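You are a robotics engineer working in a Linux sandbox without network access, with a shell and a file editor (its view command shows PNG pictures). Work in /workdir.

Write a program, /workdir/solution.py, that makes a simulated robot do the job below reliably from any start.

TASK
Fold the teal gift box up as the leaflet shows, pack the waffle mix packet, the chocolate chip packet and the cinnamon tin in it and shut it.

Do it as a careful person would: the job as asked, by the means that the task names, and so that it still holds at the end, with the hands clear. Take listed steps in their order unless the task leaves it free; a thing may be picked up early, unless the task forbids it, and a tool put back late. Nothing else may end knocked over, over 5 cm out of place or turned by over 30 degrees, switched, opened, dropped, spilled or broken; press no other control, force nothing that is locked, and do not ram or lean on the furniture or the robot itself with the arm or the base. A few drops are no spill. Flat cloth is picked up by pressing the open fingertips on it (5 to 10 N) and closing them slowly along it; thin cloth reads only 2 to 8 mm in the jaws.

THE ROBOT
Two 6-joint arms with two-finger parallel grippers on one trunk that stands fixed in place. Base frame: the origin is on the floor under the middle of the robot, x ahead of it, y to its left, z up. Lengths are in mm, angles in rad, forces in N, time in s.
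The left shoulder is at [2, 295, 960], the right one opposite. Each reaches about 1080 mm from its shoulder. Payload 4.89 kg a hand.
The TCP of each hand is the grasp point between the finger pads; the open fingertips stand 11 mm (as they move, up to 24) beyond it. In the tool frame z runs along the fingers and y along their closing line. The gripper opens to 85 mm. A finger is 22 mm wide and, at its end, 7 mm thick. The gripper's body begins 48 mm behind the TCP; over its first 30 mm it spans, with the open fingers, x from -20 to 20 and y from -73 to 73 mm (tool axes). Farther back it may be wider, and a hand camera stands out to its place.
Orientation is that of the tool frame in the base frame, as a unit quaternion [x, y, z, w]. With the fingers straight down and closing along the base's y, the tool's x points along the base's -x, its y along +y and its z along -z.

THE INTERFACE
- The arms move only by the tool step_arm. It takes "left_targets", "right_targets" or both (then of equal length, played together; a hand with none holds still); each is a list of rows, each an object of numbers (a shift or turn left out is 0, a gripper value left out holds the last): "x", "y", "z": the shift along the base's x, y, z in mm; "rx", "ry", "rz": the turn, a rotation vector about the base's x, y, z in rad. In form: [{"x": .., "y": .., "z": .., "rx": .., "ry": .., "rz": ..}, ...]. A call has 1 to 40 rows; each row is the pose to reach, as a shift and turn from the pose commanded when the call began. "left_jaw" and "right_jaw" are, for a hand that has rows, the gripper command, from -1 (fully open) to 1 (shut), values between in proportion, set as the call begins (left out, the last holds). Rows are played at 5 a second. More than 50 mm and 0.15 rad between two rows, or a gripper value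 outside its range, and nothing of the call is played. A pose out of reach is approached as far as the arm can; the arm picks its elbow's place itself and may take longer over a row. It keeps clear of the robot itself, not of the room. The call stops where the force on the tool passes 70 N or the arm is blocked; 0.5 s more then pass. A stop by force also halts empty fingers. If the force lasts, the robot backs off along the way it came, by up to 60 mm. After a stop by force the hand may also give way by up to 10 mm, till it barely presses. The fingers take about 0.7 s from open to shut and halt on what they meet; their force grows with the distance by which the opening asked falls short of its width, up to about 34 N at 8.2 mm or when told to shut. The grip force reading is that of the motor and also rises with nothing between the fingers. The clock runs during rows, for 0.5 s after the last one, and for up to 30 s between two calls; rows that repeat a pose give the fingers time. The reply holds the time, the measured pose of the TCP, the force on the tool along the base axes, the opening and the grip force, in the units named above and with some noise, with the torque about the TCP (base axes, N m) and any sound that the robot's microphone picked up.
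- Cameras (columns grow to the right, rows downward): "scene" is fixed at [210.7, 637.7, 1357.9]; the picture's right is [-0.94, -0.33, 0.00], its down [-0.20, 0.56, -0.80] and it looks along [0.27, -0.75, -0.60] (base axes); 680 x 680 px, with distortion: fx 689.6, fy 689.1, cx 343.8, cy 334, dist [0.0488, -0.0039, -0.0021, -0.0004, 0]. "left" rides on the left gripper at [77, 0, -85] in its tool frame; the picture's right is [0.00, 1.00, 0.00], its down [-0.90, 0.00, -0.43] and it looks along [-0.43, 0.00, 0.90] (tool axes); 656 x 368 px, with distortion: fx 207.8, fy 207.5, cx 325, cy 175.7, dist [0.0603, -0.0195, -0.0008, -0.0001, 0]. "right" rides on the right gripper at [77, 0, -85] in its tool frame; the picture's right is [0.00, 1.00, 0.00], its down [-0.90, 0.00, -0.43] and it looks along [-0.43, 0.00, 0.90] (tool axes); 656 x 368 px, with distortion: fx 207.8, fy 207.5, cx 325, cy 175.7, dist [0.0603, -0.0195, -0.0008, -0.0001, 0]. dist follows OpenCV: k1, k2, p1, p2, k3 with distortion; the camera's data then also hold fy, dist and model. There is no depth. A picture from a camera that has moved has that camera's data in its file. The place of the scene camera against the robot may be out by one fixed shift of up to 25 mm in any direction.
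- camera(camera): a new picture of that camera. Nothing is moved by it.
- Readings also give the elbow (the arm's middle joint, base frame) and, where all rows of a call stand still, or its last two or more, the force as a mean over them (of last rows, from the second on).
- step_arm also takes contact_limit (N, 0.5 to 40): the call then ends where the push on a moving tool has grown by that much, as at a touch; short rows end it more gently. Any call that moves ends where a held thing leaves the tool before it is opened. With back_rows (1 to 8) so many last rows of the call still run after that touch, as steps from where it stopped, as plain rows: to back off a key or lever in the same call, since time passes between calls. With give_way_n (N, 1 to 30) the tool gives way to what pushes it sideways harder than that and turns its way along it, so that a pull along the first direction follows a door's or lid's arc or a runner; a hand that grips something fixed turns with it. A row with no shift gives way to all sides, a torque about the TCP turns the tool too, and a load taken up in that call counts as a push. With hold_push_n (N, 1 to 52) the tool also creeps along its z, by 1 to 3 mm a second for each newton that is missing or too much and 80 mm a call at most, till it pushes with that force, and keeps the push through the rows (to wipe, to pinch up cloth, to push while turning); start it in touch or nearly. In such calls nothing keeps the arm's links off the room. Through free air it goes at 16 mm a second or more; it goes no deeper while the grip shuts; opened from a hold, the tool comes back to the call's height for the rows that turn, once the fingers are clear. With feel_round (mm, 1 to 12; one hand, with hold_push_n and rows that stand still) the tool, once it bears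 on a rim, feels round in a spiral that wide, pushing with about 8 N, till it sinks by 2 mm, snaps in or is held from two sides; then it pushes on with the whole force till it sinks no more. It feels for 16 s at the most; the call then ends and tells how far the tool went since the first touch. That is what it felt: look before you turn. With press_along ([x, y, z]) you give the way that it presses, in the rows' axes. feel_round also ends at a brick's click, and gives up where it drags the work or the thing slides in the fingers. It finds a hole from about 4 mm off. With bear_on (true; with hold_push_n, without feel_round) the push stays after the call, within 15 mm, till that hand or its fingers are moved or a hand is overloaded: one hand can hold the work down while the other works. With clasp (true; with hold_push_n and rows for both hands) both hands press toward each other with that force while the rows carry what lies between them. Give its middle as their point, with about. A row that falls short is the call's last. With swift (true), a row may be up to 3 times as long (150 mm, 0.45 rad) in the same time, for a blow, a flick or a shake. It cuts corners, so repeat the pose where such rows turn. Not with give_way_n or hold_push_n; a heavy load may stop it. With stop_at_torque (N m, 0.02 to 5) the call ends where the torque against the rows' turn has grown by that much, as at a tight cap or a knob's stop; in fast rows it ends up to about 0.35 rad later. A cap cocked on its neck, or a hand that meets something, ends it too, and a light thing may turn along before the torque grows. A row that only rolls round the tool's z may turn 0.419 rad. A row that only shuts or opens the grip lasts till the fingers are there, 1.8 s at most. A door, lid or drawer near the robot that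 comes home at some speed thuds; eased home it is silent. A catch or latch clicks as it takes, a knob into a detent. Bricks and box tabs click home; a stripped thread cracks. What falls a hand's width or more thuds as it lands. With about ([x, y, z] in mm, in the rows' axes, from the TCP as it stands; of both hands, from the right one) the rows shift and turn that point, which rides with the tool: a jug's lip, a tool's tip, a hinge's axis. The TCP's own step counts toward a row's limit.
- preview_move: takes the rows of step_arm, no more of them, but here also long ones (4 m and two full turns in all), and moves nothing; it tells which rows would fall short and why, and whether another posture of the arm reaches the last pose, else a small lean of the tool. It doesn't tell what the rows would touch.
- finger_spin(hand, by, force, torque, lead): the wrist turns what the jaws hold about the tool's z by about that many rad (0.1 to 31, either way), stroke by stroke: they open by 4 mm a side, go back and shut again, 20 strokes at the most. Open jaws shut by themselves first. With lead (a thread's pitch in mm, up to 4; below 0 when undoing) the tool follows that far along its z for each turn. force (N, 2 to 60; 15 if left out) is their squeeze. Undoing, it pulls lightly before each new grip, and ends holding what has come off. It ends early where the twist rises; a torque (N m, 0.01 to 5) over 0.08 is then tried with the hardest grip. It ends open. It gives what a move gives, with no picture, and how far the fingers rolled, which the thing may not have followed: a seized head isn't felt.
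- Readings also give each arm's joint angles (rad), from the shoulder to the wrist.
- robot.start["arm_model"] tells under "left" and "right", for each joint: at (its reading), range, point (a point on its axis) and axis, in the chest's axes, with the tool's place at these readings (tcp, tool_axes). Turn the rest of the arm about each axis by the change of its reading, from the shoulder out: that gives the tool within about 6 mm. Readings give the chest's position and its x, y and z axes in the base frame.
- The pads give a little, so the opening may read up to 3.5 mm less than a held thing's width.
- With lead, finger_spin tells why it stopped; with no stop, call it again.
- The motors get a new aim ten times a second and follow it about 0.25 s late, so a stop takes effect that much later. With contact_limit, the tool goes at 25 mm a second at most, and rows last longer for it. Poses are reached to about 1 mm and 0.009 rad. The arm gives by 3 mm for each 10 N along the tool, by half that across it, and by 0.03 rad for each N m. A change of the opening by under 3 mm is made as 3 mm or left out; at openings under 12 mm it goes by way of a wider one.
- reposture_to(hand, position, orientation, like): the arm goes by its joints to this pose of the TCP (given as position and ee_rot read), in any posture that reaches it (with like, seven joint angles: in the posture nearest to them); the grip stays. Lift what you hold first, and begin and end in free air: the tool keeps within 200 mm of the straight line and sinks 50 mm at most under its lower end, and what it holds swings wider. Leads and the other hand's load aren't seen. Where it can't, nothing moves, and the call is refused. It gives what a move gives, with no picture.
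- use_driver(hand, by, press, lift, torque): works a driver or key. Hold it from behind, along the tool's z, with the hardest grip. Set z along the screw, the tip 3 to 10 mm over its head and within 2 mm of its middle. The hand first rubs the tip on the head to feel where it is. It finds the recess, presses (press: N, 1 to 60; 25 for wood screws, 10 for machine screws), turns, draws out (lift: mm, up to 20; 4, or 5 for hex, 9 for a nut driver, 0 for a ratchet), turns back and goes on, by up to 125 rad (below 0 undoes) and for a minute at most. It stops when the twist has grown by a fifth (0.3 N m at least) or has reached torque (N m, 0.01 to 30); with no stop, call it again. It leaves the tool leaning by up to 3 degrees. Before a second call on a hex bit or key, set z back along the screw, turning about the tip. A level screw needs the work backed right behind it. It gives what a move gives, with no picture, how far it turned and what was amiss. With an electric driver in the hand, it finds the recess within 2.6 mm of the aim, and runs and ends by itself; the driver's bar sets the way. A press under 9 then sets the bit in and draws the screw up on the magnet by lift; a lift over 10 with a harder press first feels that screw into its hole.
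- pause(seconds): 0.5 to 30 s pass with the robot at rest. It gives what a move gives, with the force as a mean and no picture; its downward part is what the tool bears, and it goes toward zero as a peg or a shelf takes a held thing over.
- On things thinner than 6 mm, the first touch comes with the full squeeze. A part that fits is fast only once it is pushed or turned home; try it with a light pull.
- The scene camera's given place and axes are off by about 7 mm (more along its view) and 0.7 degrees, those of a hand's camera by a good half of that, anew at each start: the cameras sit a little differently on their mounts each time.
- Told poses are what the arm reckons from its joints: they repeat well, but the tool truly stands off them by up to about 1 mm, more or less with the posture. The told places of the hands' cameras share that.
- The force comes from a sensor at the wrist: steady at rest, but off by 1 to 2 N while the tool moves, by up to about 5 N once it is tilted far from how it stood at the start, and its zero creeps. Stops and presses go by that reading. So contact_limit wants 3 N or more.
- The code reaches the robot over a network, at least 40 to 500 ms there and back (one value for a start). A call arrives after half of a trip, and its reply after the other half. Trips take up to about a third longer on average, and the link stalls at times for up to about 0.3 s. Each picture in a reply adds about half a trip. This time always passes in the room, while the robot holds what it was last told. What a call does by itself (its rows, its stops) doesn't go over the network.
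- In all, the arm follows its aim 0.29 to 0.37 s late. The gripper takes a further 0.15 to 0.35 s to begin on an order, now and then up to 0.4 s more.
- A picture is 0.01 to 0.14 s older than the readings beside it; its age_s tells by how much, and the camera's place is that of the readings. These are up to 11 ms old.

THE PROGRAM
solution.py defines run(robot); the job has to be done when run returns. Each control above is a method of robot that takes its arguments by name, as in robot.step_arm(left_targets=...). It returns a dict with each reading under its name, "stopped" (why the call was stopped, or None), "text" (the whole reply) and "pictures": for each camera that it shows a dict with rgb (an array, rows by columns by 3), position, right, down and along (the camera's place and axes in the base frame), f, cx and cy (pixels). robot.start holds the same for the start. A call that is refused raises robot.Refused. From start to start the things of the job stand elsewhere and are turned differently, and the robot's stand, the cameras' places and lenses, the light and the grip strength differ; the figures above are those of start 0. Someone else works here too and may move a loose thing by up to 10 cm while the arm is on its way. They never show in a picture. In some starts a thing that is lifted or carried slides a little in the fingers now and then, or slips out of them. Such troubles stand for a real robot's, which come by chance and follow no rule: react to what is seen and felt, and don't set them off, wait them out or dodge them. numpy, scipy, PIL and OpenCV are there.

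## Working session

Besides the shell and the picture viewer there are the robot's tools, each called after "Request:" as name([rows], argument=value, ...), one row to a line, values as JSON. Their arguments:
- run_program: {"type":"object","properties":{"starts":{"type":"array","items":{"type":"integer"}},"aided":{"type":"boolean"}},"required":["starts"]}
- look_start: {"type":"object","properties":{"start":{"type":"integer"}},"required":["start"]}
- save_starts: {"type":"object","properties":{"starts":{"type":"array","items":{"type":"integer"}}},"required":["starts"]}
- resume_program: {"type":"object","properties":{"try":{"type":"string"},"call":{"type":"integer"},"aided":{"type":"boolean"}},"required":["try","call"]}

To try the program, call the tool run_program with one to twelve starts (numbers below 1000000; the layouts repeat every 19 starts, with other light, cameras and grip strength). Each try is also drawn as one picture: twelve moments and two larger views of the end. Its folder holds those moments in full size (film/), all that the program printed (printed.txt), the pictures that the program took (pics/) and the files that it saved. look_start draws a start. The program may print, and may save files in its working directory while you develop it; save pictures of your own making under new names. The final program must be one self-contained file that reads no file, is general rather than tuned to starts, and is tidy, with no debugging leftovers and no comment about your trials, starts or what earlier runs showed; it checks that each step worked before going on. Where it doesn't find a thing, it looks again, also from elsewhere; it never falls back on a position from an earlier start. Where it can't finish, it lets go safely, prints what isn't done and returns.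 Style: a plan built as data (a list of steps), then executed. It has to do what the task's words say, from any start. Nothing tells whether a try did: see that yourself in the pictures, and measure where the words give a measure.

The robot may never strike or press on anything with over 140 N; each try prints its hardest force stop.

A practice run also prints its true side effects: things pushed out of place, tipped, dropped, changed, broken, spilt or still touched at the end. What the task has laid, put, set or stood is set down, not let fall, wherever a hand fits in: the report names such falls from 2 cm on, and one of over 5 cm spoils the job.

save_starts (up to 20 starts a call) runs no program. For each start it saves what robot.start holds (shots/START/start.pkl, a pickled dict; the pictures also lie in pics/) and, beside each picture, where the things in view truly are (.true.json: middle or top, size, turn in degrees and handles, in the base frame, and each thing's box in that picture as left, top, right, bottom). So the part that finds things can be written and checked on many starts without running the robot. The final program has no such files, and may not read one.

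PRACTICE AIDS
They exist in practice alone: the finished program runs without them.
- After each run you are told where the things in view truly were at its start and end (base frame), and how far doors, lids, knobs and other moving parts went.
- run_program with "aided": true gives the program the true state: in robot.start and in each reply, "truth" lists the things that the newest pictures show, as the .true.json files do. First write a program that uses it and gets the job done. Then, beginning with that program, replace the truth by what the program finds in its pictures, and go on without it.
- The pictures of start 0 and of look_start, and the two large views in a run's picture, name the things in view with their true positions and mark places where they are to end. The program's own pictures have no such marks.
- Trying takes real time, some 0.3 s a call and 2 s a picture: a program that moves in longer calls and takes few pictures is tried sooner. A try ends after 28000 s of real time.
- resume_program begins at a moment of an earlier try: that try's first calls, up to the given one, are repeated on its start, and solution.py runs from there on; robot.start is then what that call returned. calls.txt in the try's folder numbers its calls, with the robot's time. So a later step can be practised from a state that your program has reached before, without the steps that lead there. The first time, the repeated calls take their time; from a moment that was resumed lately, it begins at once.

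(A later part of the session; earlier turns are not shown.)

```bash
cd /workdir; ls; wc -l dev/*.py; cat build.py
```

```text
__pycache__
build.py
dev
lg.sh
mk.sh
pics
runs
shots
solution.py
start0
tmp
    85 dev/devtail.py
    21 dev/e.py
    27 dev/e1.py
    27 dev/e2.py
    16 dev/e3.py
   194 dev/p0_geom.py
   209 dev/p1_vision.py
   292 dev/p2_scene.py
   225 dev/p3_hands.py
   358 dev/p4_setup.py
   450 dev/p5_fold.py
   219 dev/p6_pack.py
    82 dev/p7_plan.py
    10 dev/r.py
   175 dev/rep.py
   230 dev/st.py
   230 dev/st_037.py
    46 dev/tv.py
    23 dev/viz.py
    28 dev/x1.py
   115 dev/xlib.py
  3062 total
"""build.py [final] [stop=N] [resume=runs/X/stateN_C.pkl] [files...]"""
import sys,re,glob,base64
final='final' in sys.argv; opt=dict(a.split('=') for a in sys.argv if '=' in a)
parts=[a for a in sys.argv[1:] if a.endswith('.py')] or sorted(glob.glob('dev/p?_*.py'))+([] if final else ['dev/devtail.py'])
s=''.join(open(p).read() for p in parts)
if final: s=''.join(l for l in s.splitlines(True) if not l.rstrip().endswith('#DEV'))
if 'stop' in opt: s=s.replace('STOP = None',f"STOP = {opt['stop']}")
if 'tries' in opt: s=s.replace('TRIES = 1',f"TRIES = {opt['tries']}")
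if 'resume' in opt: s=s.replace('RESUME = None',f"RESUME = {base64.b64encode(open(opt['resume'],'rb').read())!r}")
open('solution.py','w').write(s); compile(s,'solution.py','exec'); print(len(s.splitlines()),'lines')
```

```bash
cd /workdir; cat dev/p0_geom.py dev/p1_vision.py
```

```text
"""Fold the teal gift box, pack the two packets and the tin in it, and shut it.

Lengths are in mm and angles in degrees. The box frame has its origin under the
middle of the floor panel, u toward the lid, v to the left and z up.
"""
from collections import namedtuple
from contextlib import suppress

import cv2
import numpy as np
from scipy.spatial.transform import Rotation
import pickle, traceback  #DEV
np.set_printoptions(precision=1, suppress=True, linewidth=200)  #DEV


class Trouble(Exception):
    """A step did not come out as meant."""


def require(condition, otherwise):
    if not condition:
        raise Trouble(otherwise)


# ---------------------------------------------------------------- geometry

def vec(*values):
    return np.array(values, float)


def unit(vectors):
    return vectors / np.maximum(np.linalg.norm(vectors, axis=-1, keepdims=True), 1e-9)


def sin(angle):
    return np.sin(np.radians(angle))


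def cos(angle):
    return np.cos(np.radians(angle))


def wrap(angle, period=360):
    return (angle + period / 2) % period - period / 2


def turn(axis, angle):
    """The rotation matrix about a unit axis."""
    x, y, z = axis
    cross = np.array([[0, -z, y], [z, 0, -x], [-y, x, 0]], float)
    return np.eye(3) + sin(angle) * cross + (1 - cos(angle)) * cross @ cross


def rise(angle):
    """The direction in the u-z plane that is this far above +u."""
    return vec(cos(angle), 0, sin(angle))


X, Y, Z = np.eye(3)

# ---------------------------------------------------------------- the box

CARD = 1.8           # thickness
HALF_U = 55.7        # from the middle to the creases of the front and back wall
HALF_V = 90.8        # from the middle to the creases of the side walls
WALL = 58.2          # height of the walls
EAR_V = 88.5         # from the middle to the creases of the ears
LID = 109.7          # from the lid's crease to that of the tuck flap
WING_V = 82.4        # from the middle to the creases of the lid's wings
LEFT, RIGHT = 1, -1
SIDES = {LEFT: 'left', RIGHT: 'right'}

Panel = namedtuple('Panel', 'name parent crease axis outline')


def blank_panels():
    """The flat blank as a tree of panels; a positive angle folds a panel up."""
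    def whole(half):
        return half + [(u, -v) for u, v in reversed(half)]

    back, tuck = HALF_U + WALL, HALF_U + WALL + LID
    ear = [(58.5, EAR_V), (58.5, 136), (62.5, 140), (96.5, 140), (110.5, 115), (112, EAR_V)]
    wing = [(116.5, WING_V), (121.5, 98), (127.5, 106), (141, 118), (163, 132), (201.5, 132),
            (219, WING_V)]
    panels = [
        Panel('floor', None, (0, 0), Y, whole([(-HALF_U, HALF_V), (HALF_U, HALF_V)])),
        Panel('front wall', 'floor', (-HALF_U, 0), Y,
              whole([(-103.7, 4), (-108, 9), (-back, 11.3), (-back, EAR_V), (-HALF_U, EAR_V)])),
        Panel('back wall', 'floor', (HALF_U, 0), -Y, whole([(HALF_U, EAR_V), (back, EAR_V)])),
        Panel('lid', 'back wall', (back, 0), -Y, whole([(back, WING_V), (tuck, WING_V)])),
        Panel('tuck flap', 'lid', (tuck, 0), -Y,
              whole([(tuck, 78), (258, 78), (268.5, 73), (274.5, 64.5), (276.5, 56)])),
    ]
    for sign, side in SIDES.items():
        for name, parent, outline in (
                ('front ear', 'front wall', [(-u, v) for u, v in ear]),
                ('back ear', 'back wall', ear),
                ('outer wall', 'floor',
                 [(-56.7, HALF_V), (-56.7, 148.7), (56.7, 148.7), (56.7, HALF_V)]),
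                ('wall top', side + ' outer wall',
                 [(-53.6, 148.7), (-53.6, 153.5), (53.6, 153.5), (53.6, 148.7)]),
                ('inner wall', side + ' wall top',
                 [(-53.6, 153.5), (-50.4, 210), (50.4, 210), (53.6, 153.5)]),
                ('lid wing', 'lid', wing)):
            outline = [(u, sign * v) for u, v in outline]
            panels.append(Panel(f'{side} {name}', parent, outline[0], sign * X, outline))
    return panels


PANELS = blank_panels()
INDEX = {panel.name: k for k, panel in enumerate(PANELS)}
CREASES = [panel.name for panel in PANELS[1:]]
CORNERS = np.array([(u, v, 0) for panel in PANELS for u, v in panel.outline], float)


def panel_raster():
    """Which panel lies at each half millimetre of the flat blank (-1: none)."""
    raster = np.full((1200, 1200), -1, np.int16)
    for k, panel in enumerate(PANELS):
        corners = np.round((np.array(panel.outline) + 300) * 32).astype(np.int32)
        cv2.fillPoly(raster, [corners], k, shift=4)
    return raster


def outline_samples(spacing=4):
    """Points along all panel outlines: panel index, place and outward normal."""
    owners, places, normals = [], [], []
    for k, panel in enumerate(PANELS):
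        corners = np.array([(u, v, 0) for u, v in panel.outline], float)
        following = np.roll(corners, -1, axis=0)
        sense = np.sign(np.cross(corners, following)[:, 2].sum())
        for a, b in zip(corners, following):
            count = int(np.linalg.norm(b - a) / spacing)
            for share in (np.arange(count) + 1) / (count + 1):
                owners.append(k)
                places.append(a + share * (b - a))
                normals.append(sense * np.cross(unit(b - a), Z))
    return np.array(owners), np.array(places), np.array(normals)


RASTER = panel_raster()
EDGE_OWNER, EDGE_PLACE, EDGE_NORMAL = outline_samples()


def flat_box(x, y, z, heading):
    """The state of a box: its place and heading, and the angle of every crease."""
    return dict(x=x, y=y, z=z, heading=heading, **dict.fromkeys(CREASES, 0.0))


def box_frame(box):
    return vec(box['x'], box['y'], box['z']), turn(Z, box['heading'])


def panel_frames(box):
    """Rotations and shifts that take each panel from the flat blank to the base frame."""
    origin, axes = box_frame(box)
    rotations, shifts = [axes], [origin + Z * CARD / 2]
    for panel in PANELS[1:]:
        parent, crease = INDEX[panel.parent], vec(*panel.crease, 0)
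        fold = turn(panel.axis, box[panel.name])
        rotations.append(rotations[parent] @ fold)
        shifts.append(shifts[parent] + rotations[parent] @ (crease - fold @ crease))
    return np.array(rotations), np.array(shifts)


def cast(frames, eye, rays):
    """The first panel that each ray meets (-1: none), and how far away."""
    rotations, shifts = frames
    starts = np.einsum('kji,kj->ki', rotations, eye - shifts)[:, None]
    ways = rays @ rotations
    with np.errstate(divide='ignore', invalid='ignore'):
        reach = np.nan_to_num(-starts[..., 2] / ways[..., 2], posinf=-1, neginf=-1)
    cells = np.clip((starts[..., :2] + reach[..., None] * ways[..., :2] + 300.25) * 2, 0, 1199)
    met = RASTER[cells[..., 1].astype(int), cells[..., 0].astype(int)]
    reach = np.where((met == np.arange(len(PANELS))[:, None]) & (reach > 0), reach, np.inf)
    nearest = reach.min(axis=0)
    return np.where(np.isfinite(nearest), reach.argmin(axis=0), -1), nearest


# ---------------------------------------------------------------- the grippers

def tip_depth(gap):
    """How far the fingertips stand beyond the TCP at this opening."""
    return np.sqrt(57.5 ** 2 - (37 - (85 - gap) / 2) ** 2) - 33


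def gripper_balls(gap):
    """Balls (x, y, z, radius in the tool frame) that cover a gripper and its wrist."""
    tip, half = tip_depth(gap), gap / 2
    finger = [(half + 3, tip - 7, 14), (half + 5, tip - 19, 15), (half + 6, tip - 32, 17),
              (half + 18, tip - 47, 23), (half / 2 + 34, -48, 25), (46, -72, 28)]
    body = [(0, 0, -75, 37), (-35, 0, -98, 32), (0, 0, -120, 48), (0, 0, -165, 50),
            (0, 0, -215, 60), (0, 0, -270, 70), (77, 0, -95, 27)]
    return np.array([(0, sign * y, z, r) for y, z, r in finger for sign in (1, -1)] + body)


# ---------------------------------------------------------------- pictures

class View:
    """One picture of a hand camera, with the places of the grippers that hide parts of it."""

    def __init__(self, picture, mount, balls):
        self.rgb = np.asarray(picture['rgb'], np.float32)
        self.told_eye = np.array(picture['position'], float)
        self.told_axes = np.array([picture[axis] for axis in ('right', 'down', 'along')], float)
        self.focal = vec(picture['f'], picture.get('fy', picture['f']))
        self.centre = vec(picture['cx'], picture['cy'])
        self.lens = np.array(picture.get('dist', [0] * 5), float)
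        self.mount = mount
        self.balls = balls[np.linalg.norm(balls[:, :3] - self.told_eye, axis=1) > balls[:, 3]]

    def place(self, mount=None):
        """The camera's true place and axes; mount is its shift and turn from the told ones."""
        mount = self.mount if mount is None else mount
        fix = Rotation.from_rotvec(mount[3:], degrees=True).as_matrix()
        return self.told_eye + mount[:3] @ self.told_axes, fix @ self.told_axes

    def pixels(self, points):
        """Where points of the base frame show; far outside the picture if they don't."""
        eye, axes = self.place()
        x, y, depth = np.moveaxis((points - eye) @ axes.T, -1, 0)
        ahead = depth > 0.45 * np.hypot(x, y)
        x, y = (np.where(ahead, c / np.maximum(depth, 1e-6), 0) for c in (x, y))
        k1, k2, p1, p2, k3 = self.lens
        r2 = x * x + y * y
        gain = 1 + r2 * (k1 + r2 * (k2 + r2 * k3))
        bent = np.stack([x * gain + 2 * p1 * x * y + p2 * (r2 + 2 * x * x),
                         y * gain + 2 * p2 * x * y + p1 * (r2 + 2 * y * y)], -1)
        return np.where(ahead[..., None], bent * self.focal + self.centre, -99).astype(np.float32)

    def shows(self, points):
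        """Which points lie in the picture with no gripper in front of them."""
        pixels = self.pixels(points)
        inside = np.all((pixels > 1) & (pixels < vec(*self.rgb.shape[1::-1]) - 2), axis=-1)
        eye = self.place()[0]
        rays, toward = points - eye, self.balls[:, :3] - eye
        distance = np.linalg.norm(rays, axis=-1, keepdims=True)
        along = rays @ toward.T / distance
        miss = (toward ** 2).sum(axis=1) - along ** 2
        hidden = (miss < self.balls[:, 3] ** 2) & (along > 0) & (along < distance + 30)
        return inside & ~hidden.any(axis=-1)

    def colours(self, points):
        """The colours at a two-dimensional array of points."""
        return cv2.remap(self.rgb, self.pixels(points), None, cv2.INTER_LINEAR)

    def ray_grid(self, step):
        """Unit rays through an even spread of pixels."""
        rows, columns = self.rgb.shape[:2]
        grid = np.mgrid[3:columns - 3:step, 3:rows - 3:step].reshape(2, -1).T
        plain = cv2.undistortPoints(((grid - self.centre) / self.focal)[:, None],
                                    np.eye(3), self.lens)[:, 0]
        return unit(np.column_stack([plain, np.ones(len(plain))])) @ self.place()[1]


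def tealness(colours):
    """From 0 for the table and for grey things to 1 for the card, in light or shade."""
    red, green = colours[..., 0], colours[..., 1]
    return np.clip(((green - red) / (green + red + 8) + 0.02) / 0.18, 0, 1)


# ---------------------------------------------------------------- measuring the box

def find_edges(view, box, reach):
    """Matches the box's outline, as it should show, to the picture within reach pixels.

    Returns for each match the outline sample, its place on the face toward the camera, the
    weight and, in the camera's axes, the plane of sight in which the edge was found; then the
    number of samples that should show against the surroundings.
    """
    frames = rotations, shifts = panel_frames(box)
    eye, axes = view.place()
    own = rotations[EDGE_OWNER]
    points = np.einsum('nij,nj->ni', own, EDGE_PLACE) + shifts[EDGE_OWNER]
    face = np.sign(np.einsum('ni,ni->n', own[:, :, 2], eye - points))[:, None] * CARD / 2
    points = points + face * own[:, :, 2]
    outward = np.einsum('nij,nj->ni', own, EDGE_NORMAL)
    distance = np.linalg.norm(points - eye, axis=1, keepdims=True)
    across = unit(np.cross(np.cross(outward, own[:, :, 2]), points - eye))
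    across *= np.sign(np.einsum('ni,ni->n', across, outward))[:, None]
    pixel = across * distance / view.focal[0]
    middle = points - face * own[:, :, 2]
    before, behind = (cast(frames, eye, middle + side * 2.5 * pixel - eye)[0] for side in (-1, 1))
    free = behind < 0
    bend = np.abs(np.einsum('ni,ni->n', own[:, :, 2], rotations[behind][:, :, 2]))
    fit = (before == EDGE_OWNER) & (free | (bend < cos(35)))
    fit &= view.shows(points + 3 * pixel) & view.shows(points - 3 * pixel)
    chosen = np.flatnonzero(fit)
    if not len(chosen):
        return chosen, np.zeros((0, 3)), np.zeros(0), np.zeros((0, 3)), 0

    offsets = np.arange(-reach - 3, reach + 3.1, 0.5)
    strips = points[chosen, None] + offsets[:, None] * pixel[chosen, None]
    colours = cv2.blur(view.colours(strips), (3, 1))
    teal, green = tealness(colours), np.log(colours[..., 1] + 12)
    inner, outer = slice(2, -10), slice(10, -2)
    free = free[chosen, None]
    shade = np.abs(green[:, 4:-8] - green[:, 8:-4]) * np.minimum(teal[:, inner], teal[:, outer])
    strength = np.where(free, teal[:, inner] - teal[:, outer], np.minimum(4 * shade, 1))
    signal = np.where(free, colours[..., 1] - colours[..., 0], green)
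    slope = signal[:, 5:-7] - signal[:, 7:-5]
    slope = np.where(free, np.maximum(slope, 0), np.abs(slope))
    slope = slope / (slope.max(axis=1, keepdims=True) + 1e-6)
    offsets = offsets[6:-6]
    score = strength * (0.3 + slope) * (1 - 0.4 * np.abs(offsets) / reach)
    best = np.where(view.shows(strips[:, outer]), score, 0).argmax(axis=1)
    near = slope ** 2 * (np.abs(offsets - offsets[best, None]) < 1.6)
    found = (near * offsets).sum(axis=1) / (near.sum(axis=1) + 1e-9)
    good = (strength[np.arange(len(best)), best] > 0.5) & (np.abs(offsets[best]) < reach)

    chosen, found = chosen[good], found[good, None]
    sight = unit(points[chosen] + found * pixel[chosen] - eye)
    normal = unit(across[chosen] - sight * np.einsum('ni,ni->n', across[chosen], sight)[:, None])
    planes = normal @ axes.T * view.focal[0] / distance[chosen]
    weights = np.where(free[good, 0], 1, 0.5)
    return chosen, EDGE_PLACE[chosen] + face[chosen] * Z, weights, planes, free.sum()


Fit = namedtuple('Fit', 'box doubt matched share')


def fit_box(views, box, leeway, reaches=(10, 6, 4, 3), mounts=()):
    """Adjusts the values named in leeway (each with its spread) till the outline fits.

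    The camera mounts given are adjusted too, in place. The result tells the remaining doubt
    of each value, and the number and the share of the silhouette's samples that fit.
    """
    names, count = list(leeway), len(leeway)
    spread = np.concatenate([list(leeway.values())] + [[3, 3, 3, .3, .3, .3]] * len(mounts))
    prior = np.concatenate([[box[name] for name in names], np.zeros(6 * len(mounts))])
    values = np.concatenate([prior[:count], *mounts])

    def state(values):
        return {**box, **dict(zip(names, values))}

    def misses(values):
        rotations, shifts = panel_frames(state(values))
        trial = {id(mount): values[count + 6 * k:][:6] for k, mount in enumerate(mounts)}
        result = []
        for view, (chosen, places, _, planes, _) in zip(views, matches):
            eye, axes = view.place(trial.get(id(view.mount)))
            owners = EDGE_OWNER[chosen]
            points = np.einsum('nij,nj->ni', rotations[owners], places) + shifts[owners]
            result.append(np.einsum('ni,ni->n', (points - eye) @ axes.T, planes))
        return np.concatenate(result)

    for reach in reaches:
        matches = [find_edges(view, state(values), reach) for view in views]
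        trust = np.concatenate([match[2] for match in matches]) ** 2 / 4
        miss = misses(values)
        slopes = np.column_stack([(misses(values + step) - miss) / step.sum()
                                  for step in np.diag(spread / 100)])
        change = np.zeros(len(values))
        for scale in np.geomspace(reach, max(0.7, reach / 5), 6):
            weights = trust / (1 + ((miss + slopes @ change) / scale) ** 2) ** 2
            stiffness = slopes.T @ (weights[:, None] * slopes) + np.diag(spread ** -2.0)
            change = -np.linalg.solve(stiffness, slopes.T @ (weights * miss)
                                      + (values - prior) / spread ** 2)
        values = values + change
        for k, mount in enumerate(mounts):
            mount[:] = values[count + 6 * k:][:6]
    doubt = np.sqrt(np.diag(np.linalg.inv(stiffness)))
    fit_box.last = (matches, misses(values))  #DEV
    matched = int(((np.abs(misses(values)) < 1.5) & (trust == 1 / 4)).sum())
    expected = sum(match[4] for match in matches)
    return Fit(state(values), dict(zip(names, doubt)), matched, matched / max(expected, 1))


class Likeness:
    """Scores states of the box by how well its panels cover evenly lit teal in some views."""

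    def __init__(self, views, box, step=4):
        self.parts = []
        middle = box_frame(box)[0] + 60 * Z
        for view in views:
            eye, rays = view.place()[0], view.ray_grid(step)
            rays = rays[np.linalg.norm(np.cross(rays, middle - eye), axis=1) < 300]
            rays = rays[view.shows(eye + 300 * rays)]
            if len(rays):
                colours = view.colours(eye + 300 * rays[:, None])[:, 0]
                self.parts.append((eye, rays, tealness(colours), np.log(colours[:, 1] + 12)))

    def score(self, box):
        frames, total = panel_frames(box), 0
        for eye, rays, teals, shades in self.parts:
            owners = cast(frames, eye, rays)[0]
            for panel in np.unique(owners[owners >= 0]):
                teal, shade = teals[owners == panel], shades[owners == panel]
                unlike = np.abs(shade - np.median(shade[teal >= np.median(teal)])) / 0.4
                total += (teal * (1 - 0.7 * np.minimum(unlike, 1))).sum()
                if panel != INDEX['floor']:     # the items may hide the floor
                    total -= (1 - teal).sum()
        return total

    def search(self, box, options, rounds=1):
        """Tries the options of each value in turn, and keeps what is clearly better."""
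        best = self.score(box)
        for _ in range(rounds):
            for name, values in options.items():
                scores = [self.score({**box, name: value}) for value in values]
                if max(scores) > best + 6:
                    best, box = max(scores), {**box, name: float(values[np.argmax(scores)])}
        return box
```

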